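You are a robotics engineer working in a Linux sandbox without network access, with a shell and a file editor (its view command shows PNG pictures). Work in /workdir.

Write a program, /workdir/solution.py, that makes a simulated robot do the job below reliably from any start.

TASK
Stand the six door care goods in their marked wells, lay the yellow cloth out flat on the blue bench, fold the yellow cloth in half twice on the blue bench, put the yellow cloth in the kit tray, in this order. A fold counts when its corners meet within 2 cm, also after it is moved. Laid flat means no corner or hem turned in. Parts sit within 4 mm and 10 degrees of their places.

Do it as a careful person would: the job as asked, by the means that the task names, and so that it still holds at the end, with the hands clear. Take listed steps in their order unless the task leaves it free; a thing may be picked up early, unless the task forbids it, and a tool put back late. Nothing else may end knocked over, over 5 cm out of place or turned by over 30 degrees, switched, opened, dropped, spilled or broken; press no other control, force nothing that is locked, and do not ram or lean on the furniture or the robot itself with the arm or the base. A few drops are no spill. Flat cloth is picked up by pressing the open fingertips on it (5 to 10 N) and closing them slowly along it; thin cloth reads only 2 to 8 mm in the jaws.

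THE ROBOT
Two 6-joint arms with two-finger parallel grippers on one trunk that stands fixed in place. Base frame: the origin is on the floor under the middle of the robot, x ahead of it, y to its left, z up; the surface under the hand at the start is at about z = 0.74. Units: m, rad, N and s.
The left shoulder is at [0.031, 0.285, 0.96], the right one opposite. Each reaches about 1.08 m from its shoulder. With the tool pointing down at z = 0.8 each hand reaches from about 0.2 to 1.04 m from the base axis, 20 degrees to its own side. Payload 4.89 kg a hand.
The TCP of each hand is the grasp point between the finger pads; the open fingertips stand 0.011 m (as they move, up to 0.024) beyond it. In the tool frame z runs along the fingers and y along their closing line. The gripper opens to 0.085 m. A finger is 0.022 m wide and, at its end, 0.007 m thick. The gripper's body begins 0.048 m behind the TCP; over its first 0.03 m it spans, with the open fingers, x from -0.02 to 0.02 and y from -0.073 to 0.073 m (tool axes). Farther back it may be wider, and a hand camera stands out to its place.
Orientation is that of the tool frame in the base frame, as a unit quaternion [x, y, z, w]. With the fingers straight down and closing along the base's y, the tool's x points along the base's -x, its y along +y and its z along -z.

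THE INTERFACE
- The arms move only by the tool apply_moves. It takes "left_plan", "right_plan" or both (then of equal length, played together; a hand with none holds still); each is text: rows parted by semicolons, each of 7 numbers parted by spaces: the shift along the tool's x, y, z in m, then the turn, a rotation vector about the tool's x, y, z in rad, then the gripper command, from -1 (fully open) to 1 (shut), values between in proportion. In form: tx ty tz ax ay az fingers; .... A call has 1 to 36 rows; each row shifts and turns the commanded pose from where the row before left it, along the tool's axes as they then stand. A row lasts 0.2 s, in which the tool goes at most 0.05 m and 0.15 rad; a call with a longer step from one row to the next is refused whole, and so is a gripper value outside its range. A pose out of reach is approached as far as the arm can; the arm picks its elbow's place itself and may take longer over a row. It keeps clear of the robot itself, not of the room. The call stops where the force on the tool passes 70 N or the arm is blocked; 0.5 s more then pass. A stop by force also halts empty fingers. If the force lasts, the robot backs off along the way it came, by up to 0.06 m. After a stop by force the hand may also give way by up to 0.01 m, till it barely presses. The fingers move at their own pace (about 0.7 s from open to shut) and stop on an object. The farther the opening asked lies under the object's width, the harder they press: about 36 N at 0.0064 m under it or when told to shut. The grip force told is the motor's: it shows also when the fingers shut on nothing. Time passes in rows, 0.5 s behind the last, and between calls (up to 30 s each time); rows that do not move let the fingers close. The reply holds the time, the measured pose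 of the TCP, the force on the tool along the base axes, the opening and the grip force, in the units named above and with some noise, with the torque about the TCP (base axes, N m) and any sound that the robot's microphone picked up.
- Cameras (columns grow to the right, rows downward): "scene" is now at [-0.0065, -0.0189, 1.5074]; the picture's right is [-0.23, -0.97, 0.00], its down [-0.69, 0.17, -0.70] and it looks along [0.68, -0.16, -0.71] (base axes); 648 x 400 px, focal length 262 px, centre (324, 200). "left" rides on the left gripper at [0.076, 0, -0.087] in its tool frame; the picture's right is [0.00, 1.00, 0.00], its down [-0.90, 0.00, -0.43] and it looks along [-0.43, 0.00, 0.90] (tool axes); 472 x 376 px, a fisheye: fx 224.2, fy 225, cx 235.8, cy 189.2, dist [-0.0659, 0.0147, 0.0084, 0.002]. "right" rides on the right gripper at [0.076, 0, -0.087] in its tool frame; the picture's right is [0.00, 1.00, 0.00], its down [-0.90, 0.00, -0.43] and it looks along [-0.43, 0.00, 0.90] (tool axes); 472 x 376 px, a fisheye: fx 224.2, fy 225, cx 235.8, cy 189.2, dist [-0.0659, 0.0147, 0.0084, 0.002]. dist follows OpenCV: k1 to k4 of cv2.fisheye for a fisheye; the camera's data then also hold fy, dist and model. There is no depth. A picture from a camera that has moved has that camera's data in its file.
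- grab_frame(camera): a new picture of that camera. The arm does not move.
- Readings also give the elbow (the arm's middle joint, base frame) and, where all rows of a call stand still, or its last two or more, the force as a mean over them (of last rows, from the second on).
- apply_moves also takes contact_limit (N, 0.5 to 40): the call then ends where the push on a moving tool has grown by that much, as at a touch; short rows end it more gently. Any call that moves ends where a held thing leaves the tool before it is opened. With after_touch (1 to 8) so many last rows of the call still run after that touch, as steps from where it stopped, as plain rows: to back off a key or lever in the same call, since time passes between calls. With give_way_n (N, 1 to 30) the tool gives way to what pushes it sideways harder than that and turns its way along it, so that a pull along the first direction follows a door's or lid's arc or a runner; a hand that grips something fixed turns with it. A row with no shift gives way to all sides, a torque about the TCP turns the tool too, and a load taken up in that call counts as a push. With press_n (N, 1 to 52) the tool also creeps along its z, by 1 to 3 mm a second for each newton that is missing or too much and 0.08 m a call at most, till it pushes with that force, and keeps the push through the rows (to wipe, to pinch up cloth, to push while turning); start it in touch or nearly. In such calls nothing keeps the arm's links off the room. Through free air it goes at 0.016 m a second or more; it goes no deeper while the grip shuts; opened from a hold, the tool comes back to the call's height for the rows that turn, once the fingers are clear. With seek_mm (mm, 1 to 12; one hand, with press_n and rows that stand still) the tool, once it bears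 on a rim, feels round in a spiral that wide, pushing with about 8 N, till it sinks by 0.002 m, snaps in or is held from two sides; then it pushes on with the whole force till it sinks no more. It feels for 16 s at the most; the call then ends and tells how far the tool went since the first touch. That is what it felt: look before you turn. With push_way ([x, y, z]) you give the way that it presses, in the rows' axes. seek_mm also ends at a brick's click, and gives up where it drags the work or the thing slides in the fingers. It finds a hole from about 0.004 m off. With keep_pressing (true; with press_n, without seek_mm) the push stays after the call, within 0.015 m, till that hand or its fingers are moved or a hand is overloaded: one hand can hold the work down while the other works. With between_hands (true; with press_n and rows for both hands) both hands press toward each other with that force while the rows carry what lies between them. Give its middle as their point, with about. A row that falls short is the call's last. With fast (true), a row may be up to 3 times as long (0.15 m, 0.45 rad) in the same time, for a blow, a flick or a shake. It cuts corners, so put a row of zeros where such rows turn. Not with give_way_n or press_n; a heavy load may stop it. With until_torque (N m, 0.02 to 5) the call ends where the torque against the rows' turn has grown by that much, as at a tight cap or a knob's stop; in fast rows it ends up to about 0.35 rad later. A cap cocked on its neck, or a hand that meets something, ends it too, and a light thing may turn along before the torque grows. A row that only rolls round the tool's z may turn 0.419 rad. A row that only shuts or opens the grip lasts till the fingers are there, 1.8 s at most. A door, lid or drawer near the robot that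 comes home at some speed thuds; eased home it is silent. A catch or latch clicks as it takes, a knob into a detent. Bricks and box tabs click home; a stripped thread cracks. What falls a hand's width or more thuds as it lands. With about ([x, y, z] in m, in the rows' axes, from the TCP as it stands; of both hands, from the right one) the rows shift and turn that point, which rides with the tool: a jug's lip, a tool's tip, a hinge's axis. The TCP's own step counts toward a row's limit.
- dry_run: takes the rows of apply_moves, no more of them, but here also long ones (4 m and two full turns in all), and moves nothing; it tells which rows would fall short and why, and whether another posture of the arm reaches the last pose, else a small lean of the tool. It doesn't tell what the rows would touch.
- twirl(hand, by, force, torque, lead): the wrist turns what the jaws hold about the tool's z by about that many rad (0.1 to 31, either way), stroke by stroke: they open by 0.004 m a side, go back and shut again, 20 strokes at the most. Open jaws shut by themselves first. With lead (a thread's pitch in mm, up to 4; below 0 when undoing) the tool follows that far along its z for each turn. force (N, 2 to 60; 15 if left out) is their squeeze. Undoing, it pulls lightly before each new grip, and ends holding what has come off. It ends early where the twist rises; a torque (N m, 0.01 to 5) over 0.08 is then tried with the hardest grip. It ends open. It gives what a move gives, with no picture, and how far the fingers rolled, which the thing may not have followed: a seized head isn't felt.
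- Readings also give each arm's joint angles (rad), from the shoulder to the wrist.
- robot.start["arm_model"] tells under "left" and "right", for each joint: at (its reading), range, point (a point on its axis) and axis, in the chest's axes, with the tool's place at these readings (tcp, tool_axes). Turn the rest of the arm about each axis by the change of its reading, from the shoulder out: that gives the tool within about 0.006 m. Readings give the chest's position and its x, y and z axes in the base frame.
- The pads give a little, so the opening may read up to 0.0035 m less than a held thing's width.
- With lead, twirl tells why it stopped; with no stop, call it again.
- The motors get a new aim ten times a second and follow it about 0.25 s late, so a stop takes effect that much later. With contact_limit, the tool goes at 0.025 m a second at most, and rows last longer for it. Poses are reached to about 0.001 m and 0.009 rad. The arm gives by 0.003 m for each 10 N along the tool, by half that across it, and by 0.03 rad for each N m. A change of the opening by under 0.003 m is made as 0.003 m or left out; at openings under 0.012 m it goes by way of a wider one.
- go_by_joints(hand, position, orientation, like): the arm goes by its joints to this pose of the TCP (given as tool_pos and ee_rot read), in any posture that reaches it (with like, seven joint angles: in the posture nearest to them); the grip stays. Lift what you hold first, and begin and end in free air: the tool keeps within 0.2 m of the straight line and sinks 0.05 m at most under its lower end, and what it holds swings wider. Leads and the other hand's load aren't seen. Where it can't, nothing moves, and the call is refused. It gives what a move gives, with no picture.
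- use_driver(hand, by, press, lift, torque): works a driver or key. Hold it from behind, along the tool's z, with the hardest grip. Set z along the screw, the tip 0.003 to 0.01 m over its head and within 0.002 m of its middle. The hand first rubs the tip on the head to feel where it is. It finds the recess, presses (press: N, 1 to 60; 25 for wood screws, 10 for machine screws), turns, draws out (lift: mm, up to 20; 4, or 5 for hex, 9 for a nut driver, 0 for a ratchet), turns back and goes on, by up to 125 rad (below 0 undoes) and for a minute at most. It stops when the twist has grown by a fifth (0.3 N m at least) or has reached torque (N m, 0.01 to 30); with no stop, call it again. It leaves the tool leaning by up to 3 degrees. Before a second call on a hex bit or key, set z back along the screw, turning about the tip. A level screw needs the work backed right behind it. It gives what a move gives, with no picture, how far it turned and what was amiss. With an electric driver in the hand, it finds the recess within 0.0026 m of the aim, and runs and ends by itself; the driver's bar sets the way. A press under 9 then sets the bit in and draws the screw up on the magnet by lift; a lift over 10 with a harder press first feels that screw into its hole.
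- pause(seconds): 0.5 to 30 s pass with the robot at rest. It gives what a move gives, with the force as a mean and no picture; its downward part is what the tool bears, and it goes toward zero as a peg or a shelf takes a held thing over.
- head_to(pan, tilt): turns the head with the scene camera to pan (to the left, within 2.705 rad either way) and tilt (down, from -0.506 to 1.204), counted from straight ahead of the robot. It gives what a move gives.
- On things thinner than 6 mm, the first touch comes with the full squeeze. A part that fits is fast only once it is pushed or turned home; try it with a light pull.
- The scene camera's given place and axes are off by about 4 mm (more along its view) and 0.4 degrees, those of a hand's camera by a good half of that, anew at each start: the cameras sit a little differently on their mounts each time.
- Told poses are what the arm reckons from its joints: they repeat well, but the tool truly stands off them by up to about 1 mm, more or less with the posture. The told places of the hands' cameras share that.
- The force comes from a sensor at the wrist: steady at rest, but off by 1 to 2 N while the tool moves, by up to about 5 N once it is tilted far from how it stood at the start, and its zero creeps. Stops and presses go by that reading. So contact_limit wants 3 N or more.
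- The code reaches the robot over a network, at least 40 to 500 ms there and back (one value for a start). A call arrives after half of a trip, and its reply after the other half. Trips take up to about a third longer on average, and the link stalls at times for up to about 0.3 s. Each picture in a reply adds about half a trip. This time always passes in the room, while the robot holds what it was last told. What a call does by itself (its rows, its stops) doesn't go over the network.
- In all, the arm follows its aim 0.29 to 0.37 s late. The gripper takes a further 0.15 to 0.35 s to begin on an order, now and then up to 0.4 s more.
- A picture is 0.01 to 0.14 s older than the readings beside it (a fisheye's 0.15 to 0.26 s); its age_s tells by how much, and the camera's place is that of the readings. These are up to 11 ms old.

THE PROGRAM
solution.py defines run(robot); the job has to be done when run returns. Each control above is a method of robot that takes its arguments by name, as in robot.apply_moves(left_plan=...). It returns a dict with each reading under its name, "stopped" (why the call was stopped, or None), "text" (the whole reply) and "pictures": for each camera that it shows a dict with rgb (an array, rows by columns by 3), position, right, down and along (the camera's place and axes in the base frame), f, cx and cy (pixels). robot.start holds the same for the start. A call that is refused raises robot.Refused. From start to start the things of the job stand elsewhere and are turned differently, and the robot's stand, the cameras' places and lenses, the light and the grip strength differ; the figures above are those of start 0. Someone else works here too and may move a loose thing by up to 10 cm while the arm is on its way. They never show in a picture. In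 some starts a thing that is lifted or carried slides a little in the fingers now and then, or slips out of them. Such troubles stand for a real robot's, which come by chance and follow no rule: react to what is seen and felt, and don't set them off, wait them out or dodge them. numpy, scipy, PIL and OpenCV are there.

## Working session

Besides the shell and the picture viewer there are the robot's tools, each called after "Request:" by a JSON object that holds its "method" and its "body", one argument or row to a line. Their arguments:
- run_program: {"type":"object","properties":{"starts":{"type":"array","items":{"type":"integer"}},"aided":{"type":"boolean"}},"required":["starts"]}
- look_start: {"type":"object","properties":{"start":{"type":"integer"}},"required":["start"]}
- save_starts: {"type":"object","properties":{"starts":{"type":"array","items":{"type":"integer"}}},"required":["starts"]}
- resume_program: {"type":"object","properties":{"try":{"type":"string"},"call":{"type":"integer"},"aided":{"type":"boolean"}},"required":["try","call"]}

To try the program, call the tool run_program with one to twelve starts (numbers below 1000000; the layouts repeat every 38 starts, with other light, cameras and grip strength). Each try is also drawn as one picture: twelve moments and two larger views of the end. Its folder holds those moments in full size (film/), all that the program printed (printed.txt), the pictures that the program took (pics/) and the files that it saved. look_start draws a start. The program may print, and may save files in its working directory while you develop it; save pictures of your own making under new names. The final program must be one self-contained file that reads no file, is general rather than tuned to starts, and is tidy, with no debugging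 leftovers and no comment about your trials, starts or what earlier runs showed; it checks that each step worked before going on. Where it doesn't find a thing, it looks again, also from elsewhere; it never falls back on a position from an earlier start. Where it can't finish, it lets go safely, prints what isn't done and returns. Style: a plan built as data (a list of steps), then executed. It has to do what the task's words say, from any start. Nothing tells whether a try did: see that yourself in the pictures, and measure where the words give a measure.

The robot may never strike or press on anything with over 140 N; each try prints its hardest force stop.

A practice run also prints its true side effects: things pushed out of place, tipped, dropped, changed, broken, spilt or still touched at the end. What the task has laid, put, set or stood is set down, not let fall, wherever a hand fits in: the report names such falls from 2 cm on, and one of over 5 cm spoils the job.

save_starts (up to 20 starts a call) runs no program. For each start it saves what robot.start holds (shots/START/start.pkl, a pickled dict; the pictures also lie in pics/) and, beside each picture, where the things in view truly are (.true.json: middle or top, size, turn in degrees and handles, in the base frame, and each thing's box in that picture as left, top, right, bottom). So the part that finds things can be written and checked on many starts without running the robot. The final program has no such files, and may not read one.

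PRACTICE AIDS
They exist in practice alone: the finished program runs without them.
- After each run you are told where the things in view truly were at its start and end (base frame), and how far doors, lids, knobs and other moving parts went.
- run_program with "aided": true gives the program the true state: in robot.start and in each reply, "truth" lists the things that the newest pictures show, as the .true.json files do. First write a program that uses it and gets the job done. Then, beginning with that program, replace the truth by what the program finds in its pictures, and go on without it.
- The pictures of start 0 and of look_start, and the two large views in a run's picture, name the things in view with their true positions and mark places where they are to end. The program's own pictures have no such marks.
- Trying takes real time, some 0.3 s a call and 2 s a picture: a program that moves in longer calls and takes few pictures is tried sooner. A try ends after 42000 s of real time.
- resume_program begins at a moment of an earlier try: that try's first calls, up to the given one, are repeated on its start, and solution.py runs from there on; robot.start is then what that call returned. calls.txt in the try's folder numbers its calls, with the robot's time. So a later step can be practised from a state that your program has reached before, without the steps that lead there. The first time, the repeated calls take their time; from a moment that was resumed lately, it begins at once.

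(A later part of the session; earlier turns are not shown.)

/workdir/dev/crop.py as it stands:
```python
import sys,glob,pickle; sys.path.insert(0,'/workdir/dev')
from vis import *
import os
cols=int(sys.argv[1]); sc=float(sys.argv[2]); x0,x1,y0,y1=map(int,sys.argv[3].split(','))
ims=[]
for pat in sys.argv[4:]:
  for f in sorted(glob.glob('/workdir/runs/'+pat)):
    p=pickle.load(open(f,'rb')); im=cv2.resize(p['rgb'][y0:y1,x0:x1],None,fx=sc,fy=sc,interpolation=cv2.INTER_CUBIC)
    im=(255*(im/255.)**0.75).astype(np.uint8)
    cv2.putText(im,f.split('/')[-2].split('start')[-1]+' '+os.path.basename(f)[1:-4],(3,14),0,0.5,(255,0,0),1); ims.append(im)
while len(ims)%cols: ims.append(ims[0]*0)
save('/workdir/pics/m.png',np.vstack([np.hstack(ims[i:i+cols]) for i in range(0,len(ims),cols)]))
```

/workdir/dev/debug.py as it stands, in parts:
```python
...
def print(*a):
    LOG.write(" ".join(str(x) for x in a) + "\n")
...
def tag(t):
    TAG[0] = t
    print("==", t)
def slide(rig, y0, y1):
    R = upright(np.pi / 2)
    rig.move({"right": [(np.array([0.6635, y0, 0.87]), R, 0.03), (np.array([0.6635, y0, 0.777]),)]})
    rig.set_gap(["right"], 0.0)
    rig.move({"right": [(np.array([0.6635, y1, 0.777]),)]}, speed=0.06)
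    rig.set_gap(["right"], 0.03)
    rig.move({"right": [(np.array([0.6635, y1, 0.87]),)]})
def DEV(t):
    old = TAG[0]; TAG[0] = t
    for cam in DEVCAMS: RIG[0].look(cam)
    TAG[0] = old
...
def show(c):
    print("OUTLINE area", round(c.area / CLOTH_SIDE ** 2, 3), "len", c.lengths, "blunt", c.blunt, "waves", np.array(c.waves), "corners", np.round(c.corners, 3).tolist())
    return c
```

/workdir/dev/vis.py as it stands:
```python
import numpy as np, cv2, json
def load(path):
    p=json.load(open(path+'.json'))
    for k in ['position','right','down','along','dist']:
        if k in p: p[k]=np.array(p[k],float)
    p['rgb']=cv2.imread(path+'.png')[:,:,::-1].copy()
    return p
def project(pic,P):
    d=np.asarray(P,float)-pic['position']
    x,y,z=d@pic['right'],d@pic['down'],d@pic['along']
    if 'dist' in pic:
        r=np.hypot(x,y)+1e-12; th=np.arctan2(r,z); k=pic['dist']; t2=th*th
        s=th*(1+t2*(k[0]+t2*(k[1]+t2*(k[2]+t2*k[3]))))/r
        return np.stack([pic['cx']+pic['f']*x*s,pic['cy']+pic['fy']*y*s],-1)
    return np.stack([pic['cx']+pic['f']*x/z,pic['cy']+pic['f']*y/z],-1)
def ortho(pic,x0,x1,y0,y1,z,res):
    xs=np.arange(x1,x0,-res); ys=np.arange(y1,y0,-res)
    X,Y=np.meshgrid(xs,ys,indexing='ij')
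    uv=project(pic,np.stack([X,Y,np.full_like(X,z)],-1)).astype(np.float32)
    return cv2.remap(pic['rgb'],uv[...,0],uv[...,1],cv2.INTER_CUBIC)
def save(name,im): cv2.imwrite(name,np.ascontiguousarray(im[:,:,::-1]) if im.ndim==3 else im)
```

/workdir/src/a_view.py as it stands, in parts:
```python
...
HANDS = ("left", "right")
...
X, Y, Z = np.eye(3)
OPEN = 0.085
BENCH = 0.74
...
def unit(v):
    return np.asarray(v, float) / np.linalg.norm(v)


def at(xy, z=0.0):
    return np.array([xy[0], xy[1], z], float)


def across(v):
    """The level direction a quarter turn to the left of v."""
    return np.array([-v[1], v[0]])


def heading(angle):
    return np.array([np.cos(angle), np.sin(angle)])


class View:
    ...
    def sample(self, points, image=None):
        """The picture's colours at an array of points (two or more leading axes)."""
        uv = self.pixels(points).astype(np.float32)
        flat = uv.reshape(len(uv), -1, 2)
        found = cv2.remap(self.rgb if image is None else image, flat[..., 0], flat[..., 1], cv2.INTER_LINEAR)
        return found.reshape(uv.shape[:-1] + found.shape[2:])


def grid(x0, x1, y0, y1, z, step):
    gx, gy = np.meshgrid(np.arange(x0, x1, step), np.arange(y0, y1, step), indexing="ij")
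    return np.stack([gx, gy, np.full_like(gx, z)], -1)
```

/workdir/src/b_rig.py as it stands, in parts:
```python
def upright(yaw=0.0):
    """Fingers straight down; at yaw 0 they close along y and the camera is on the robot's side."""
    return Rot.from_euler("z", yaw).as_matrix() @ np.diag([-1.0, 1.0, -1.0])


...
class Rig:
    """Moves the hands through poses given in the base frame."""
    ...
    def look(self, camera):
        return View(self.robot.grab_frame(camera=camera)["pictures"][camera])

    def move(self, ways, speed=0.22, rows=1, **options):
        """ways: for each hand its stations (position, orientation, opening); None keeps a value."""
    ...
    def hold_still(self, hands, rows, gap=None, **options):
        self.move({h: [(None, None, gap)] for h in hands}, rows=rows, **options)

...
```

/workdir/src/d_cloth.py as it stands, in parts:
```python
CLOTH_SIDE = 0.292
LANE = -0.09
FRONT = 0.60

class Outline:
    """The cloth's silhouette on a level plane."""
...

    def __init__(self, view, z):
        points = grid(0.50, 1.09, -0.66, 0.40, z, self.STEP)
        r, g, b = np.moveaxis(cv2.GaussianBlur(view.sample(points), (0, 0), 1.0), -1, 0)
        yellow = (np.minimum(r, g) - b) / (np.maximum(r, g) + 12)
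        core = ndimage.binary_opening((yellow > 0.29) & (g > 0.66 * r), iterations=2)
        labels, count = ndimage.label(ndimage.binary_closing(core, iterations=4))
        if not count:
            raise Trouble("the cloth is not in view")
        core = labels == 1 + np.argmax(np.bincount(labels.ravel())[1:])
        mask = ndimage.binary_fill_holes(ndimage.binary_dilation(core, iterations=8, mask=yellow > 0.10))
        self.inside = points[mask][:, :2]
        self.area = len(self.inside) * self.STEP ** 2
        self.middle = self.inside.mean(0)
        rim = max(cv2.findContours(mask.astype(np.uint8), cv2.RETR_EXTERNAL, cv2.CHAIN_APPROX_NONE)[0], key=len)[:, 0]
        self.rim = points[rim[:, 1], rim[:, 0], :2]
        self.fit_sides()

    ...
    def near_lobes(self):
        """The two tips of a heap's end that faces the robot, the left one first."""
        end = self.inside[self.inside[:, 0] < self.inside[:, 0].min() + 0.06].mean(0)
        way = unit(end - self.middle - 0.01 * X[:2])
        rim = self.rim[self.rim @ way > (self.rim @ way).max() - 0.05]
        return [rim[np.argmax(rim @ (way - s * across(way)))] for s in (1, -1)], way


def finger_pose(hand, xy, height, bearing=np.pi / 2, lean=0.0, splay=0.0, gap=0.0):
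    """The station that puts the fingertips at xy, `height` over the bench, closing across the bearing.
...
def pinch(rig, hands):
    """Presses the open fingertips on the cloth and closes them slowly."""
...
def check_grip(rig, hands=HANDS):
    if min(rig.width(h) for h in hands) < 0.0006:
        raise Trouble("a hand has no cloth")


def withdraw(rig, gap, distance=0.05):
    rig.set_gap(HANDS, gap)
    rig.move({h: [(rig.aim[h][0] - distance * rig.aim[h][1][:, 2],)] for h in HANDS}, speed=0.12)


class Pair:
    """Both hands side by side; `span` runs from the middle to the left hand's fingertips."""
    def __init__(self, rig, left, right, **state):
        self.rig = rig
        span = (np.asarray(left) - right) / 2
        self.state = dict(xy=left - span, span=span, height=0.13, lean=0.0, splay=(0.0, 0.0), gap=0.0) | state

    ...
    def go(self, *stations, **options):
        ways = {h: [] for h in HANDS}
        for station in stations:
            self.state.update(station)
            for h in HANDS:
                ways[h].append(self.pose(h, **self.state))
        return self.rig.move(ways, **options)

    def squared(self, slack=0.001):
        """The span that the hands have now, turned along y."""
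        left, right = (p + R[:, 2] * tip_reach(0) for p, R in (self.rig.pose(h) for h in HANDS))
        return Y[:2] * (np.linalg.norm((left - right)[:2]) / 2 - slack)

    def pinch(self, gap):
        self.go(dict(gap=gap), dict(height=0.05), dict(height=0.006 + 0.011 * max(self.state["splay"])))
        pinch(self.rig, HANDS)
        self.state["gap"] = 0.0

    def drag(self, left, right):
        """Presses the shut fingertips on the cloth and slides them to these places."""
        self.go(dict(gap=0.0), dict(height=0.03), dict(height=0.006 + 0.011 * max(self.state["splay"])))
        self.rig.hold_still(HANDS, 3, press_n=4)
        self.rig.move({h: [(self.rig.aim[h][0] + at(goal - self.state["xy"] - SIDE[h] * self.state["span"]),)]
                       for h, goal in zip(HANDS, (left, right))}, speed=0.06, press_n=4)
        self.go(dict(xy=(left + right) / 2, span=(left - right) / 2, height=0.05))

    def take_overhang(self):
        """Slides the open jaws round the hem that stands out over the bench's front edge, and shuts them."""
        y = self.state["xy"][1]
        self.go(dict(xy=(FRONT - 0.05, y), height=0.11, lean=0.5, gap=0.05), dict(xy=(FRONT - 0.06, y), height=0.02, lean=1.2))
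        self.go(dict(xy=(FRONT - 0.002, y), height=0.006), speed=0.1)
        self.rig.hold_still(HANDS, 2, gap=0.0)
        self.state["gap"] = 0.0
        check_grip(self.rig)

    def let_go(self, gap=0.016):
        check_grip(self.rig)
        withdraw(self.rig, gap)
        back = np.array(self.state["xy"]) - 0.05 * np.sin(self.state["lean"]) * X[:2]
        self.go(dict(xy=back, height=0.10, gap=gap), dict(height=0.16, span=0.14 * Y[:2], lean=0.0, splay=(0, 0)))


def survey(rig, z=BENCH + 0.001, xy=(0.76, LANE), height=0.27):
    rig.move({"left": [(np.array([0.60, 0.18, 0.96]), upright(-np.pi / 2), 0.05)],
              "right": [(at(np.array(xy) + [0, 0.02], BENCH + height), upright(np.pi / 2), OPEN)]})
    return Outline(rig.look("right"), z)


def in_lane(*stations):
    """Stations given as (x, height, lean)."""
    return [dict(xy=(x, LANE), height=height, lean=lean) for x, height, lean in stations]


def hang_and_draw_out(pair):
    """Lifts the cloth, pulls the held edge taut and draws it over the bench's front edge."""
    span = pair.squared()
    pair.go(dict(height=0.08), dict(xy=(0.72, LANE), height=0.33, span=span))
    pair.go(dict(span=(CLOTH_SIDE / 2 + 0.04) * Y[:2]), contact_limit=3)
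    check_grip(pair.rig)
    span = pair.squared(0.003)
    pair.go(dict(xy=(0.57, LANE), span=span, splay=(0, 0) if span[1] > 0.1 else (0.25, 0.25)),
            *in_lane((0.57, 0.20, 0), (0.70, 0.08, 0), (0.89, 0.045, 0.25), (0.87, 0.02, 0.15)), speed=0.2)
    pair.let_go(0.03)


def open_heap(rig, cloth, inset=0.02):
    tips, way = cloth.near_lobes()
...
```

View /workdir/pics/m.png

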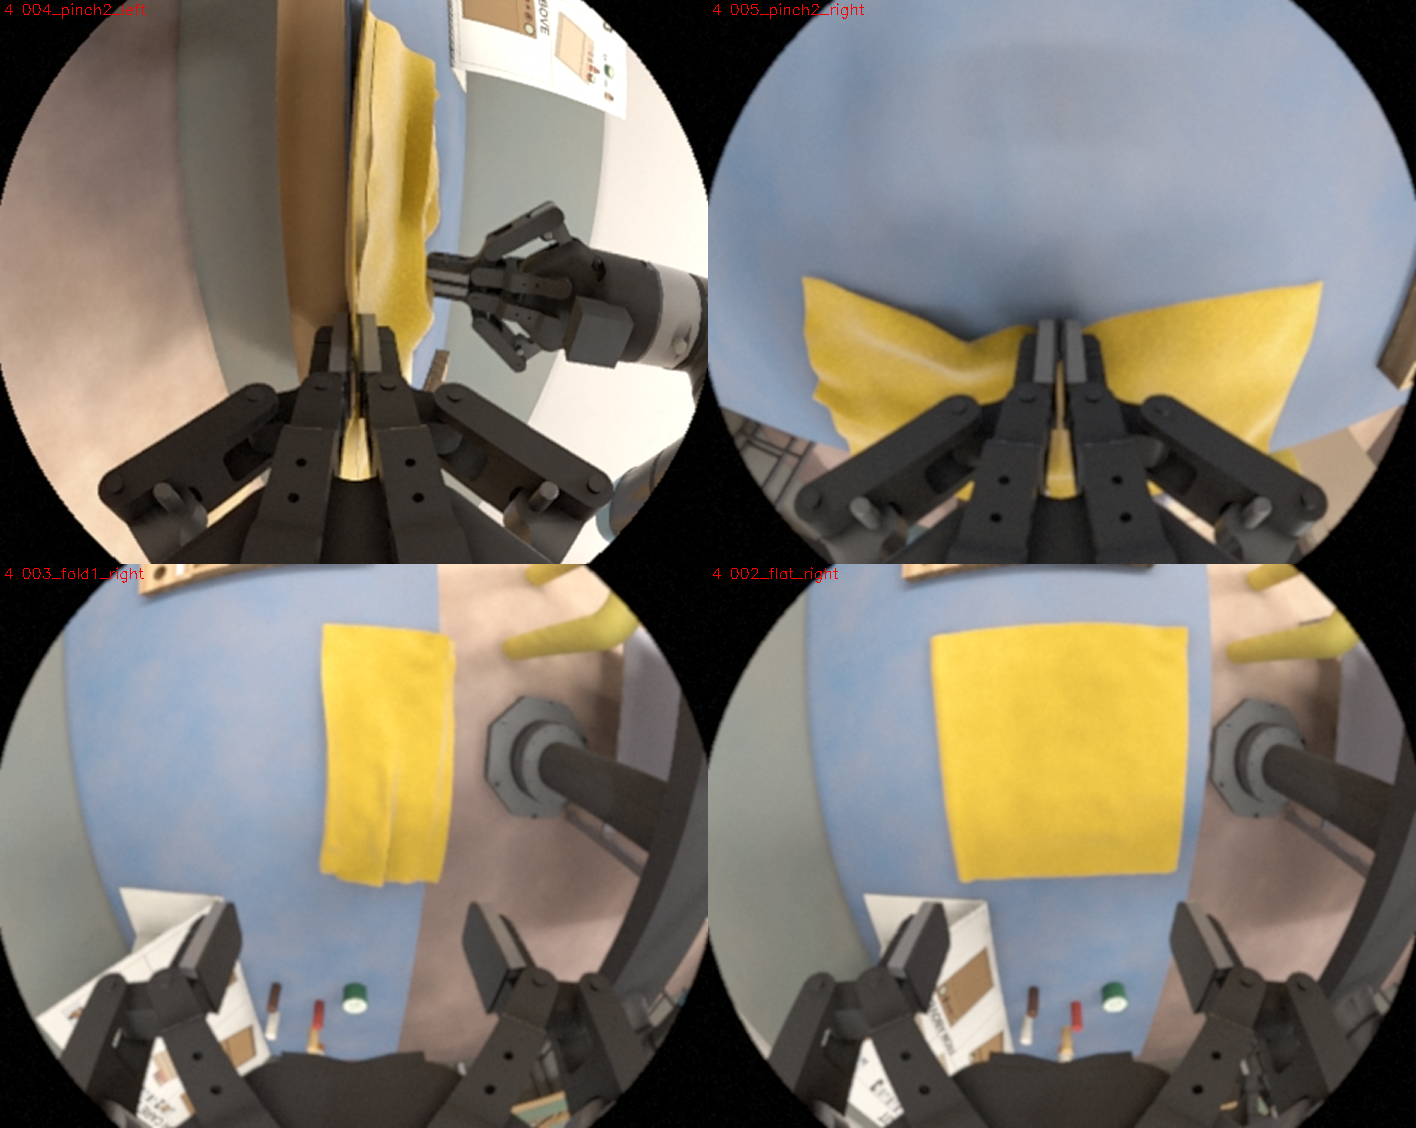

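```bash
cd /workdir; cat > dev/t_edge.py <<'E'
import sys,glob,pickle,numpy as np
ns={}; exec(open('/workdir/src/a_view.py').read(),ns)
for f in sorted(glob.glob('/workdir/runs/013_start*/d001*'))+['/workdir/runs/014_start4/d002_flat_right.pkl']:
    p=pickle.load(open(f,'rb')); v=ns['View'](p); out=[]
    for y in (-0.3,-0.2,-0.1,0.0,0.1):
        g=ns['grid'](0.55,0.64,y-0.01,y+0.01,0.74,0.0005); c=v.sample(g).mean(1); b=(c[:,2]-c[:,0])/(c[:,2]+c[:,0])
        lo,hi=np.median(b[:30]),np.median(b[-30:]); i=np.argmax(b>(lo+hi)/2); out.append(round(g[i,0,0],4))
    print(f.split('/')[-2],out,v.origin.round(3))
E
python dev/t_edge.py
```

```text
013_start10 [np.float64(0.5915), np.float64(0.591), np.float64(0.591), np.float64(0.5905), np.float64(0.5925)] [ 0.76  -0.144  1.097]
013_start12 [np.float64(0.5935), np.float64(0.5935), np.float64(0.594), np.float64(0.594), np.float64(0.6005)] [ 0.76  -0.146  1.097]
013_start13 [np.float64(0.592), np.float64(0.592), np.float64(0.5925), np.float64(0.593), np.float64(0.5945)] [ 0.76  -0.145  1.098]
013_start2 [np.float64(0.5905), np.float64(0.59), np.float64(0.5905), np.float64(0.5915), np.float64(0.5935)] [ 0.759 -0.146  1.098]
013_start21 [np.float64(0.5895), np.float64(0.589), np.float64(0.5895), np.float64(0.589), np.float64(0.5905)] [ 0.76  -0.145  1.097]
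013_start27 [np.float64(0.591), np.float64(0.591), np.float64(0.592), np.float64(0.5925), np.float64(0.5935)] [ 0.759 -0.146  1.098]
013_start31 [np.float64(0.5915), np.float64(0.5915), np.float64(0.5915), np.float64(0.5925), np.float64(0.597)] [ 0.76  -0.145  1.097]
013_start34 [np.float64(0.59), np.float64(0.59), np.float64(0.5905), np.float64(0.59), np.float64(0.5905)] [ 0.758 -0.146  1.097]
013_start36 [np.float64(0.592), np.float64(0.592), np.float64(0.593), np.float64(0.5925), np.float64(0.593)] [ 0.76  -0.145  1.097]
013_start4 [np.float64(0.592), np.float64(0.5915), np.float64(0.5915), np.float64(0.5925), np.float64(0.5925)] [ 0.759 -0.146  1.097]
013_start5 [np.float64(0.594), np.float64(0.5935), np.float64(0.5935), np.float64(0.594), np.float64(0.596)] [ 0.76  -0.145  1.097]
013_start8 [np.float64(0.59), np.float64(0.59), np.float64(0.591), np.float64(0.5905), np.float64(0.591)] [ 0.759 -0.145  1.098]
014_start4 [np.float64(0.592), np.float64(0.55), np.float64(0.55), np.float64(0.55), np.float64(0.5935)] [ 0.762 -0.147  1.097]
```

```bash
cd /workdir
cp src/d_cloth.py dev/d_cloth_014.py
python - <<'E'
s=open('src/d_cloth.py').read()
s=s.replace("FRONT = 0.60","FRONT = 0.59\nOVERHANG = 0.021\nBITE = FRONT - 0.004")
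s=s.replace("""    def __init__(self, view, z):
        points = grid(0.50, 1.09, -0.66, 0.40, z, self.STEP)""","""    def __init__(self, view, z, window=(0.53, 1.09, -0.66, 0.40)):
        points = grid(*window, z, self.STEP)""")
a=s.index("    def take_overhang(self):")
s=s[:a]+'''    def take_overhang(self):
        """Slides the open jaws round the hem that stands out over the bench's front edge, and shuts them."""
        y = self.state["xy"][1]
        self.go(dict(xy=(FRONT - 0.05, y), height=0.11, lean=0.5, gap=0.05), dict(xy=(FRONT - 0.06, y), height=0.02, lean=1.2))
        self.go(dict(xy=(BITE - 0.004, y), height=0.005), speed=0.1)
        self.rig.hold_still(HANDS, 2, gap=0.0)
        self.state["gap"] = 0.0
        check_grip(self.rig)

    def let_go(self, gap=0.016):
        check_grip(self.rig)
        withdraw(self.rig, gap)
        self.state["gap"] = gap
        self.rise(np.array(self.state["xy"]) - 0.05 * np.sin(self.state["lean"]) * X[:2])

    def rise(self, xy):
        self.go(dict(xy=xy, height=0.10), dict(height=0.16, span=0.14 * Y[:2], lean=0.0, splay=(0, 0)))


def survey(rig, z=BENCH + 0.001, xy=(0.76, LANE), height=0.27):
    rig.move({"left": [(np.array([0.60, 0.18, 0.96]), upright(-np.pi / 2), 0.05)],
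              "right": [(at(np.array(xy) + [0, 0.02], BENCH + height), upright(np.pi / 2), OPEN)]})
    return Outline(rig.look("right"), z)


def in_lane(*stations):
    """Stations given as (x, height, lean)."""
    return [dict(xy=(x, LANE), height=height, lean=lean) for x, height, lean in stations]


def stretch(pair):
    """Pulls the held edge taut."""
    pair.go(dict(span=(CLOTH_SIDE / 2 + 0.04) * Y[:2]), contact_limit=3)
    check_grip(pair.rig)
    span = pair.squared(0.003)
    pair.state.update(span=span, splay=(0, 0) if span[1] > 0.1 else (0.25, 0.25))


OVER_THE_EDGE = (0.565, 0.33, 0), (0.565, 0.20, 0), (0.70, 0.08, 0)


def open_heap(rig, cloth, inset=0.02):
    tips, way = cloth.near_lobes()
    spots = [tip - inset * unit(way - 0.5 * s * across(way)) for tip, s in zip(tips, (1, -1))]
    pair = Pair(rig, *spots, splay=(0.35, 0.35))
    span = pair.state["span"]
    pair.go(dict(span=span + 0.07 * Y[:2], gap=0.045), dict(span=span))
    pair.pinch(0.045)
    span = pair.squared()
    pair.go(dict(height=0.08), dict(xy=(0.72, LANE), height=0.33, span=span))
    stretch(pair)
    pair.go(*in_lane(*OVER_THE_EDGE, (0.87, 0.04, 0.15), (0.87, 0.02, 0.15)), speed=0.2)
    pair.let_go(0.03)


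def pull_to_front(rig, left, right, inset=0.018):
    """Drags the edge between these corners until it stands out over the bench's front edge."""
    line = unit(left - right)
    inward = -across(line) * (OVERHANG + 0.014)
    pair = Pair(rig, left + inward - inset * line, right + inward + inset * line)
    middle = np.array([FRONT + 0.014, np.clip(pair.state["xy"][1], LANE - 0.015, LANE + 0.015)])
    span = np.linalg.norm(pair.state["span"]) * Y[:2]
    pair.drag(middle + span, middle - span)


def take_near_edge(rig, cloth, inset=0.014, splay=0.0):
    """Takes the two corners that overhang the bench; gives the pair and where each corner lies from its fingertips."""
    corners = cloth.corners[[0, 3]]
    spots = np.array([[BITE, corners[0, 1] - inset], [BITE, corners[1, 1] + inset]])
    pair = Pair(rig, *spots, splay=(splay, splay))
    pair.take_overhang()
    return pair, corners - spots


def lift_near_edge(rig, cloth):
    pull_to_front(rig, *cloth.corners[[0, 3]])
    cloth = survey(rig, xy=(0.62, LANE))
    if DEV: show(cloth)
    pair, offsets = take_near_edge(rig, cloth)
    pair.go(dict(xy=(FRONT - 0.005, pair.state["xy"][1]), height=0.03), *in_lane((0.60, 0.09, 0.9), (0.70, 0.33, 0.0)))
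    if cloth.lengths[3] < CLOTH_SIDE - 0.008:
        stretch(pair)
    check_grip(rig)
    return pair, offsets


def draw_out(rig, cloth):
    pair, _ = lift_near_edge(rig, cloth)
    pair.go(*in_lane(*OVER_THE_EDGE, (0.865, 0.028, 0.0)), speed=0.2)
    check_grip(rig)
    pair.go(dict(gap=0.014), {})
    pair.go(*in_lane((0.905, 0.018, 0.2)), speed=0.08)
    pair.rise((0.86, LANE))


def first_fold(rig, cloth):
    pair, offsets = lift_near_edge(rig, cloth)
    hem, depth = FRONT - OVERHANG, -offsets[:, 0].mean()
    end = hem + CLOTH_SIDE - depth - 0.028
    pair.go(*in_lane(*OVER_THE_EDGE), speed=0.2)
    pair.go(*in_lane((end, 0.08, 0), (hem + CLOTH_SIDE / 2, 0.115, 0.45)), speed=0.12)
    ys = LANE + np.array([1, -1]) * CLOTH_SIDE / 2
    below = np.array([Outline(rig.look(h), BENCH, (0.53, 0.65, y - 0.06, y + 0.06)).corners[k] for h, y, k in zip(HANDS, ys, (0, 3))])
    if DEV: print("BELOW", below, "OFFSETS", offsets)
    left, right = below - offsets
    goal, span = (left + right) / 2, unit(left - right) * np.linalg.norm(pair.state["span"])
    pair.go(dict(xy=goal + [0.055, 0], height=0.062, lean=0.8, span=span), dict(xy=goal + [0.002, 0], height=0.018, lean=1.15), speed=0.1)
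    if DEV: DEV("land1")
    pair.let_go(0.012)


def second_fold(rig, cloth, gap=0.045):
    near, far = cloth.corners[[0, 3]].mean(0), cloth.corners[1:3].mean(0) - 0.01 * X[:2]
    near = np.array([BITE, near[1] - 0.015])

    def clamp(xy, height, gap=0.0, lean=1.2, turn=0.0):
        return finger_pose("left", xy, height, np.pi / 2 - turn, lean, gap=gap)

    def nip(xy, height, gap=0.0, lean=0.0, turn=0.0):
        return finger_pose("right", xy, height, np.pi - turn, lean, gap=gap)

    rig.move({"left": [clamp(near - [0.05, -0.08], 0.15, 0.05, 0.5), clamp(near - [0.07, 0], 0.03, 0.05), clamp(near - [0.06, 0], 0.02, 0.05)],
              "right": [nip(far + [0.04, 0], 0.2, gap, turn=np.pi / 4), nip(far, 0.08, gap), nip(far, 0.009, gap)]})
    rig.move({"left": [clamp(near - [0.004, 0], 0.006, 0.05)]}, speed=0.1)
    rig.hold_still(["left"], 2, gap=0.0)
    pinch(rig, ["right"])
    check_grip(rig)
    if DEV: DEV("pinch2")
    half, middle, skew = (far[0] - near[0]) / 2 + 0.001, (near + far) / 2, (far[1] - near[1]) / 2
    end = FRONT - OVERHANG + CLOTH_SIDE / 2 - 0.018
    quarter = np.pi / 2
    way = [(middle, 0.03, 0, 1.2, 0), (middle, 0.17, 0, 1.2, 0), ((0.60, LANE), 0.17, quarter / 2, 1.2, 0), ((0.55, LANE), 0.17, quarter, 1.2, 0),
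           ((0.55, LANE), 0.095, quarter, 1.2, 0), ((0.62, LANE), 0.05, quarter, 1.05, -0.3), ((end - 0.02, LANE), 0.022, quarter, 0.9, -0.5),
           ((end, LANE), 0.016, quarter, 0.9, -0.5)]
    ways = {"left": [], "right": []}
    for xy, height, turn, tilt, lean in way:
        arm = half * heading(-turn) + skew * (1 - turn / quarter) * heading(quarter - turn)
        ways["left"].append(clamp(xy - arm + 0.01 * lean * -X[:2], height + 0.006, lean=tilt, turn=turn))
        ways["right"].append(nip(xy + arm, height, lean=lean, turn=turn))
    rig.move({h: w[:4] for h, w in ways.items()}, speed=0.13)
    if DEV: DEV("hang2")
    rig.move({h: w[4:] for h, w in ways.items()}, speed=0.13)
    if DEV: DEV("land2")
    check_grip(rig)
    withdraw(rig, 0.014, 0.05)
    rig.move({h: [(rig.aim[h][0] + 0.1 * Z,)] for h in HANDS})


def stow(rig, cloth, bay):
    pair, offsets = take_near_edge(rig, cloth, splay=0.2)
    y = pair.state["xy"][1]
    pair.go(dict(xy=(FRONT - 0.005, y), height=0.03), dict(xy=(0.60, y), height=0.07, lean=0.9),
            dict(xy=(0.68, y), height=0.2, lean=0.6, splay=(0.38, 0.02)), speed=0.15)
    x, y = bay
    pair.go(dict(xy=(x + 0.02, y)), dict(xy=(x + 0.08, y), height=0.18), speed=0.15)
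    pair.go(dict(xy=(x + 0.08, y), height=0.15), dict(xy=(x + 0.04, y), height=0.11), dict(xy=(x - 0.025, y), height=0.048),
            dict(xy=(x - 0.055, y), height=0.022), speed=0.13)
    check_grip(rig)
    withdraw(rig, 0.02, 0.07)
    pair.go(dict(xy=(0.66, -0.2), height=0.18, span=0.12 * Y[:2], lean=0.3, splay=(0.1, 0), gap=0.02))
'''
open('src/d_cloth.py','w').write(s)
E
cat > dev/exp12.py <<'E'
DEVCAMS = ["left", "right"]
def run(robot):
    rig = Rig(robot)
    try:
        tag("one"); draw_out(rig, show(survey(rig)))
        tag("flat"); first_fold(rig, show(survey(rig)))
        tag("fold1"); second_fold(rig, show(survey(rig, 0.744, (0.65, LANE))))
        tag("fold2"); c = show(survey(rig, 0.746, (0.63, LANE), 0.2))
        slide(rig, -0.427, -0.327)
        rig.move({"right": [(np.array([0.66, -0.25, 0.9]),)]})
        stow(rig, c, (0.762, -0.33))
        tag("end"); show(survey(rig, 0.756, (0.76, -0.33), 0.2))
    except Trouble as e:
        print("FAILED", e); rig.look("scene")
    except Exception:
        print(traceback.format_exc())
E
cat src/a_view.py src/b_rig.py src/d_cloth.py dev/debug.py dev/exp12.py > solution.py; python dev/fake.py; grep -v "^  t=" /tmp/fk/log.txt | cut -c1-200 | tail
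```

```text
CLOTH hang2 [[0.6, 0.058, 0.741], [0.604, -0.228, 0.758], [0.892, -0.23, 0.742], [0.892, 0.058, 0.741]] 0.758 0.97
CLOTH hang2 [[0.6, 0.058, 0.741], [0.604, -0.228, 0.758], [0.892, -0.23, 0.742], [0.892, 0.058, 0.741]] 0.758 0.97
CLOTH land2 [[0.6, 0.058, 0.741], [0.604, -0.228, 0.758], [0.892, -0.23, 0.742], [0.892, 0.058, 0.741]] 0.758 0.97
CLOTH land2 [[0.6, 0.058, 0.741], [0.604, -0.228, 0.758], [0.892, -0.23, 0.742], [0.892, 0.058, 0.741]] 0.758 0.97
== fold2
CLOTH fold2 [[0.734, -0.148, 0.743], [0.735, -0.143, 0.741], [0.719, -0.166, 0.745], [0.729, -0.152, 0.745]] 0.768 0.26
OUTLINE area 0.278 len [0.1515 0.1614 0.1576 0.1494] blunt [0.0159 0.005  0.0159 0.0021] waves [0.0091 0.0122 0.0016 0.0016] corners [[0.581, -0.012], [0.733, -0.004], [0.74, -0.165], [0.582, -0.161]]
== end
CLOTH end [[0.734, -0.148, 0.743], [0.735, -0.143, 0.741], [0.719, -0.166, 0.745], [0.729, -0.152, 0.745]] 0.768 0.26
OUTLINE area 0.258 len [0.1467 0.1561 0.152  0.1432] blunt [0.0156 0.005  0.0155 0.0015] waves [0.0082 0.0122 0.0017 0.0024] corners [[0.584, -0.017], [0.731, -0.009], [0.738, -0.165], [0.586, -0.16]]
```

Request:
{"method": "resume_program", "body": {
  "try": "013_start4",
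  "call": 33,
  "aided": true
}}

```text
start 4: the program ran to its end; ended at 203 s after 47 calls; force stops 0; side effects: polishing cloth is still touched; picture: runs/015_start4/film.png
truly, at the start (base frame, m): white wax stick middle [0.82, 0.347, 0.767], turned -83.0 degrees; beige wax stick middle [0.751, 0.383, 0.767], turned -8.0 degrees; red wax stick middle [0.736, 0.305, 0.767], turned -149.0 degrees; brown wax stick middle [0.804, 0.265, 0.767], turned -114.0 degrees; door oil bottle middle [0.752, 0.456, 0.78], turned 20.0 degrees; green wax tin middle [0.677, 0.27, 0.757], turned 14.0 degrees; yellow cloth middle [0.811, -0.033, 0.755], its own corners [[0.724, 0.029, 0.741], [0.707, -0.053, 0.749], [0.887, -0.078, 0.741], [0.89, 0.059, 0.741]], 36% lying open; blue bench top [0.84, -0.08, 0.74], turned -90.0 degrees; kit tray top [0.762, -0.33, 0.746], turned -90.0 degrees; care kit leaflet middle [0.954, 0.301, 0.873], turned -91.0 degrees; kit tray middle [0.795, -0.33, 0.755], turned -90.0 degrees
truly, at the end (base frame, m): white wax stick middle [0.82, 0.347, 0.767], turned -83.0 degrees; beige wax stick middle [0.751, 0.383, 0.767], turned -8.0 degrees; red wax stick middle [0.736, 0.305, 0.767], turned -149.0 degrees; brown wax stick middle [0.804, 0.265, 0.767], turned -114.0 degrees; door oil bottle middle [0.752, 0.456, 0.78], turned 20.0 degrees; green wax tin middle [0.677, 0.27, 0.757], turned 14.0 degrees; yellow cloth middle [0.644, -0.092, 0.74], its own corners [[0.584, 0.051, 0.711], [0.567, -0.235, 0.711], [0.612, -0.234, 0.744], [0.607, 0.047, 0.744]], 45% lying open; blue bench top [0.84, -0.08, 0.74], turned -90.0 degrees; kit tray middle [0.795, -0.426, 0.755], turned -89.0 degrees
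```

```bash
cd /workdir; cut -c1-250 runs/015_start4/log.txt; python dev/crop.py 3 1.2 0,472,0,376 '015_start4/d00[2-9]*' '015_start4/d01[0-2]*right*' '015_start4/d01[0-2]*left*'
```

```text
== one
  t=95.0 l [0.6002 0.1805 0.9593] e0.9 w=0.0500 g=0.2 F=[0.4, 0.2, -0.6] r [ 0.7602 -0.07    1.0097] e0.4 w=0.0853 g=0.0 F=[-0.1, 0.2, 0.3]   (4s)
CLOTH one [[0.6, 0.058, 0.741], [0.604, -0.228, 0.758], [0.892, -0.23, 0.742], [0.892, 0.058, 0.741]] 0.758 0.97
OUTLINE area 1.029 len [0.2962 0.2994 0.2929 0.2919] blunt [0.0063 0.0046 0.0021 0.0007] waves [0.0012 0.003  0.0015 0.0024] corners [[0.598, 0.063], [0.895, 0.065], [0.889, -0.234], [0.596, -0.228]]
  t=99.2 l [0.6338 0.0445 0.7702] e0.8 w=0.0000 g=30.9 F=[-0.3, 0.6, -0.6] r [ 0.6311 -0.2108  0.7709] e1.0 w=0.0000 g=31.6 F=[-0.4, -0.1, 1.0]   (8s)
  t=100.9 l [0.6341 0.0443 0.7653] e4.8 w=0.0000 g=30.7 F=[0.0, 0.6, -0.3] r [ 0.6311 -0.2107  0.7672] e2.8 w=0.0000 g=31.7 F=[-0.1, -0.1, 0.6] {'press_n': 4}  (15s)
  t=102.6 l [0.6056 0.0446 0.7651] e0.9 w=0.0000 g=31.1 F=[1.6, 0.8, 3.9] r [ 0.6043 -0.2106  0.7651] e2.2 w=0.0000 g=31.4 F=[0.8, 0.3, 3.6] {'press_n': 4}  (18s)
  t=104.1 l [0.6021 0.0453 0.8115] e3.1 w=0.0000 g=30.8 F=[0.6, 0.2, -1.5] r [ 0.6039 -0.2118  0.8116] e2.6 w=0.0000 g=31.8 F=[0.0, -0.1, 0.1]   (12s)
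  t=106.4 l [0.5992 0.1805 0.9571] e3.0 w=0.0495 g=0.0 F=[0.7, 0.3, -0.5] r [ 0.6214 -0.0715  1.0084] e2.6 w=0.0853 g=0.1 F=[0.4, -0.4, -0.2]   (5s)
CLOTH one [[0.576, 0.056, 0.73], [0.585, -0.229, 0.755], [0.877, -0.222, 0.741], [0.865, 0.068, 0.741]] 0.755 0.98
OUTLINE area 1.043 len [0.2972 0.2992 0.2998 0.2923] blunt [0.008  0.0041 0.0015 0.0046] waves [0.0013 0.0038 0.0011 0.0033] corners [[0.573, 0.062], [0.87, 0.074], [0.877, -0.226], [0.577, -0.23]]
  t=111.6 l [0.5099 0.0485 0.7645] e3.2 w=0.0495 g=0.2 F=[-1.8, -2.1, -0.9] r [ 0.511  -0.2168  0.7657] e1.7 w=0.0505 g=0.1 F=[-1.7, 0.7, -2.7]   (7s)
  t=113.3 l [0.5613 0.0483 0.7489] e4.0 w=0.0495 g=0.0 F=[-1.7, -1.9, -1.0] r [ 0.5631 -0.2164  0.7498] e2.5 w=0.0505 g=0.0 F=[-1.8, 1.1, -3.0]   (3s)
  t=115.6 l [0.5621 0.0484 0.749 ] e3.5 w=0.0015 g=39.7 F=[-1.5, -2.5, -0.4] r [ 0.5632 -0.2163  0.7507] e1.5 w=0.0015 g=40.4 F=[-1.3, 1.1, -0.6]   (12s)
  t=119.7 l [0.7    0.0421 1.0899] e4.1 w=0.0015 g=39.8 F=[0.4, 0.7, -0.7] r [ 0.7015 -0.2245  1.0907] e4.3 w=0.0015 g=39.7 F=[0.1, 0.1, 0.0]   (42s)
  t=124.5 l [0.8643 0.0417 0.7919] e0.8 w=0.0015 g=39.7 F=[0.5, 0.2, -0.2] r [ 0.864  -0.2226  0.7911] e1.4 w=0.0015 g=39.9 F=[-0.5, 0.2, 0.0]   (35s)
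  t=126.9 l [0.8643 0.0427 0.7917] e0.9 w=0.0145 g=0.1 F=[0.1, 0.2, -0.1] r [ 0.8637 -0.2231  0.7913] e1.7 w=0.0145 g=0.2 F=[-0.1, 0.1, 0.4]   (10s)
  t=128.6 l [0.8994 0.042  0.781 ] e0.9 w=0.0145 g=0.1 F=[-0.3, 0.1, 0.1] r [ 0.8993 -0.2235  0.7811] e1.7 w=0.0145 g=0.1 F=[-0.8, 0.2, -0.1]   (3s)
  t=131.0 l [0.8593 0.0498 0.9239] e0.7 w=0.0145 g=0.1 F=[0.6, 0.1, -0.5] r [ 0.8591 -0.2307  0.9236] e1.2 w=0.0145 g=0.0 F=[0.0, 0.4, 0.4]   (3s)
== flat
  t=134.3 l [0.6005 0.1801 0.961 ] e1.1 w=0.0495 g=0.1 F=[0.5, 0.0, -0.6] r [ 0.7608 -0.0707  1.01  ] e1.1 w=0.0853 g=0.1 F=[-0.3, 0.4, 0.6]   (4s)
CLOTH flat [[0.881, 0.051, 0.747], [0.876, -0.239, 0.741], [0.583, -0.234, 0.739], [0.589, 0.06, 0.74]] 0.748 0.98
OUTLINE area 1.057 len [0.3016 0.2929 0.3035 0.2969] blunt [0.0036 0.0004 0.0005 0.005 ] waves [0.0012 0.0046 0.0022 0.0023] corners [[0.586, 0.064], [0.887, 0.054], [0.877, -0.238], [0.574, -0.233]]
  t=139.3 l [0.6191 0.045  0.7709] e1.5 w=0.0000 g=28.4 F=[1.1, 0.1, -0.9] r [ 0.6085 -0.2161  0.7707] e1.2 w=0.0000 g=30.1 F=[0.0, -0.6, 0.2]   (9s)
  t=141.1 l [0.6191 0.0451 0.7657] e4.5 w=0.0000 g=28.1 F=[0.3, 0.2, 0.0] r [ 0.6084 -0.216   0.7672] e3.0 w=0.0000 g=30.0 F=[-0.1, -0.3, 0.6] {'press_n': 4}  (5s)
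  t=142.6 l [0.6036 0.0455 0.7653] e0.8 w=0.0000 g=28.6 F=[1.7, 0.7, 2.8] r [ 0.6032 -0.2166  0.7653] e2.0 w=0.0000 g=30.4 F=[0.6, 0.1, 1.6] {'press_n': 4}  (9s)
  t=144.1 l [0.6033 0.0447 0.8121] e2.0 w=0.0000 g=28.9 F=[0.3, 0.5, -1.0] r [ 0.604  -0.216   0.8138] e0.4 w=0.0000 g=29.9 F=[-0.1, 0.1, -0.2]   (10s)
  t=146.4 l [0.6007 0.1805 0.9562] e3.9 w=0.0495 g=0.0 F=[0.8, 0.3, -1.4] r [ 0.6211 -0.0702  1.01  ] e1.1 w=0.0853 g=0.0 F=[0.1, -0.1, 0.1]   (4s)
CLOTH flat [[0.867, 0.061, 0.747], [0.873, -0.23, 0.741], [0.582, -0.237, 0.739], [0.576, 0.058, 0.732]] 0.748 0.99
OUTLINE area 1.06 len [0.3004 0.2953 0.3019 0.2988] blunt [0.0058 0.0004 0.0006 0.0065] waves [0.0014 0.0066 0.0022 0.0043] corners [[0.575, 0.062], [0.875, 0.065], [0.875, -0.23], [0.574, -0.237]]
  t=150.8 l [0.5104 0.0484 0.7653] e2.2 w=0.0495 g=0.1 F=[-1.5, -1.8, -0.5] r [ 0.5114 -0.2226  0.768 ] e0.8 w=0.0505 g=0.1 F=[-1.8, 1.3, -3.0]   (5s)
  t=152.5 l [0.562  0.048  0.7494] e3.2 w=0.0495 g=0.0 F=[-2.2, -2.3, -0.7] r [ 0.5636 -0.2224  0.7518] e0.5 w=0.0505 g=0.0 F=[-2.0, 0.8, -2.7]   (3s)
  t=155.2 l [0.5634 0.048  0.7508] e1.4 w=0.0015 g=39.4 F=[-0.8, -1.4, 2.6] r [ 0.5633 -0.2224  0.7522] e0.3 w=0.0015 g=39.7 F=[-2.0, 1.1, -1.5]   (10s)
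  t=158.6 l [0.7003 0.0459 1.0905] e3.5 w=0.0015 g=40.1 F=[1.0, 0.2, -0.9] r [ 0.7016 -0.226   1.0936] e1.8 w=0.0015 g=39.4 F=[0.1, -0.2, -0.1]   (19s)
  t=162.3 l [0.6994 0.0443 0.8414] e2.9 w=0.0015 g=40.1 F=[-0.4, -0.1, -0.6] r [ 0.7001 -0.2249  0.843 ] e1.1 w=0.0015 g=40.2 F=[-0.2, -0.2, 0.8]   (21s)
  t=165.9 l [0.7039 0.045  0.8738] e2.9 w=0.0015 g=39.5 F=[-0.5, 0.0, -1.1] r [ 0.7046 -0.2256  0.8753] e1.3 w=0.0015 g=40.0 F=[-0.3, 0.5, -1.0]   (22s)
CLOTH flat [[0.589, 0.052, 0.7], [0.573, -0.238, 0.7], [0.713, -0.24, 0.857], [0.711, 0.055, 0.859]] 0.86 0.51
CLOTH flat [[0.59, 0.052, 0.7], [0.573, -0.238, 0.7], [0.713, -0.24, 0.857], [0.711, 0.055, 0.859]] 0.86 0.51
BELOW [[ 0.5886  0.0548]
 [ 0.5872 -0.2377]] OFFSETS [[-0.011   0.014 ]
 [-0.0124 -0.014 ]]
  t=170.2 l [0.5789 0.0441 0.7653] e2.6 w=0.0015 g=39.9 F=[-1.4, -1.6, -1.0] r [ 0.5797 -0.2259  0.7682] e1.0 w=0.0015 g=39.6 F=[-1.7, 1.0, -3.2]   (19s)
CLOTH land1 [[0.59, 0.053, 0.699], [0.574, -0.238, 0.699], [0.598, -0.241, 0.759], [0.594, 0.054, 0.758]] 0.761 0.44
CLOTH land1 [[0.59, 0.053, 0.699], [0.574, -0.238, 0.699], [0.598, -0.241, 0.759], [0.594, 0.054, 0.758]] 0.761 0.44
  t=173.6 l [0.5792 0.0437 0.765 ] e2.9 w=0.0115 g=0.1 F=[-1.3, -1.8, -0.2] r [ 0.5801 -0.226   0.7677] e0.9 w=0.0115 g=0.0 F=[-1.8, 0.8, -2.8]   (11s)
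  t=175.3 l [0.5331 0.0435 0.7858] e2.6 w=0.0115 g=0.0 F=[-1.5, -1.8, -0.7] r [ 0.5339 -0.2263  0.7879] e0.7 w=0.0115 g=0.1 F=[-1.5, 0.6, -3.0]   (8s)
  t=178.6 l [0.5549 0.049  0.9213] e2.8 w=0.0115 g=0.0 F=[1.1, -0.5, -0.7] r [ 0.5557 -0.2311  0.924 ] e0.5 w=0.0115 g=0.1 F=[-0.1, -0.1, 0.1]   (5s)
== fold1
  t=180.7 l [0.5994 0.1804 0.9564] e3.7 w=0.0505 g=0.1 F=[0.1, -0.1, -0.3] r [ 0.6502 -0.0695  1.0096] e0.7 w=0.0848 g=0.1 F=[0.2, -0.3, 0.2]   (3s)
CLOTH fold1 [[0.59, 0.052, 0.699], [0.573, -0.238, 0.699], [0.593, -0.241, 0.743], [0.591, 0.054, 0.742]] 0.756 0.44
OUTLINE area 0.453 len [0.1274 0.2997 0.1285 0.2974] blunt [0.0029 0.002  0.003  0.0024] waves [0.0047 0.002  0.0029 0.0016] corners [[0.588, 0.056], [0.715, 0.057], [0.715, -0.242], [0.587, -0.242]]
  t=185.6 l [ 0.506  -0.1077  0.7654] e2.3 w=0.0505 g=0.1 F=[-1.4, -1.5, -1.0] r [ 0.7044 -0.0916  0.7693] e1.1 w=0.0447 g=0.1 F=[0.1, -0.3, 0.7]   (6s)
  t=187.2 l [ 0.5613 -0.1082  0.7514] e2.8 w=0.0505 g=0.0 F=[-1.5, -2.2, -1.0]   (8s)
  t=189.4 l [ 0.5616 -0.1084  0.7515] e2.5 w=0.0000 g=31.4 F=[-1.5, -2.3, -1.0]   (11s)
  t=191.2 r [ 0.7046 -0.0915  0.7633] e6.6 w=0.0452 g=1.5 F=[-1.5, -0.5, 8.2] {'press_n': 7}  (10s)
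  t=199.3 r [ 0.7047 -0.0911  0.7655] e2.2 w=0.0025 g=4.0 F=[0.1, -0.6, 6.7] {'press_n': 7}  (62s)
  t=202.3 r [ 0.7046 -0.091   0.7657] e0.2 w=0.0015 g=34.8 F=[-0.5, -0.2, 2.2]   (22s)
FAILED a hand has no cloth
CLOTH fold1 [[0.584, 0.051, 0.711], [0.567, -0.235, 0.711], [0.612, -0.234, 0.744], [0.607, 0.047, 0.744]] 0.76 0.45
```

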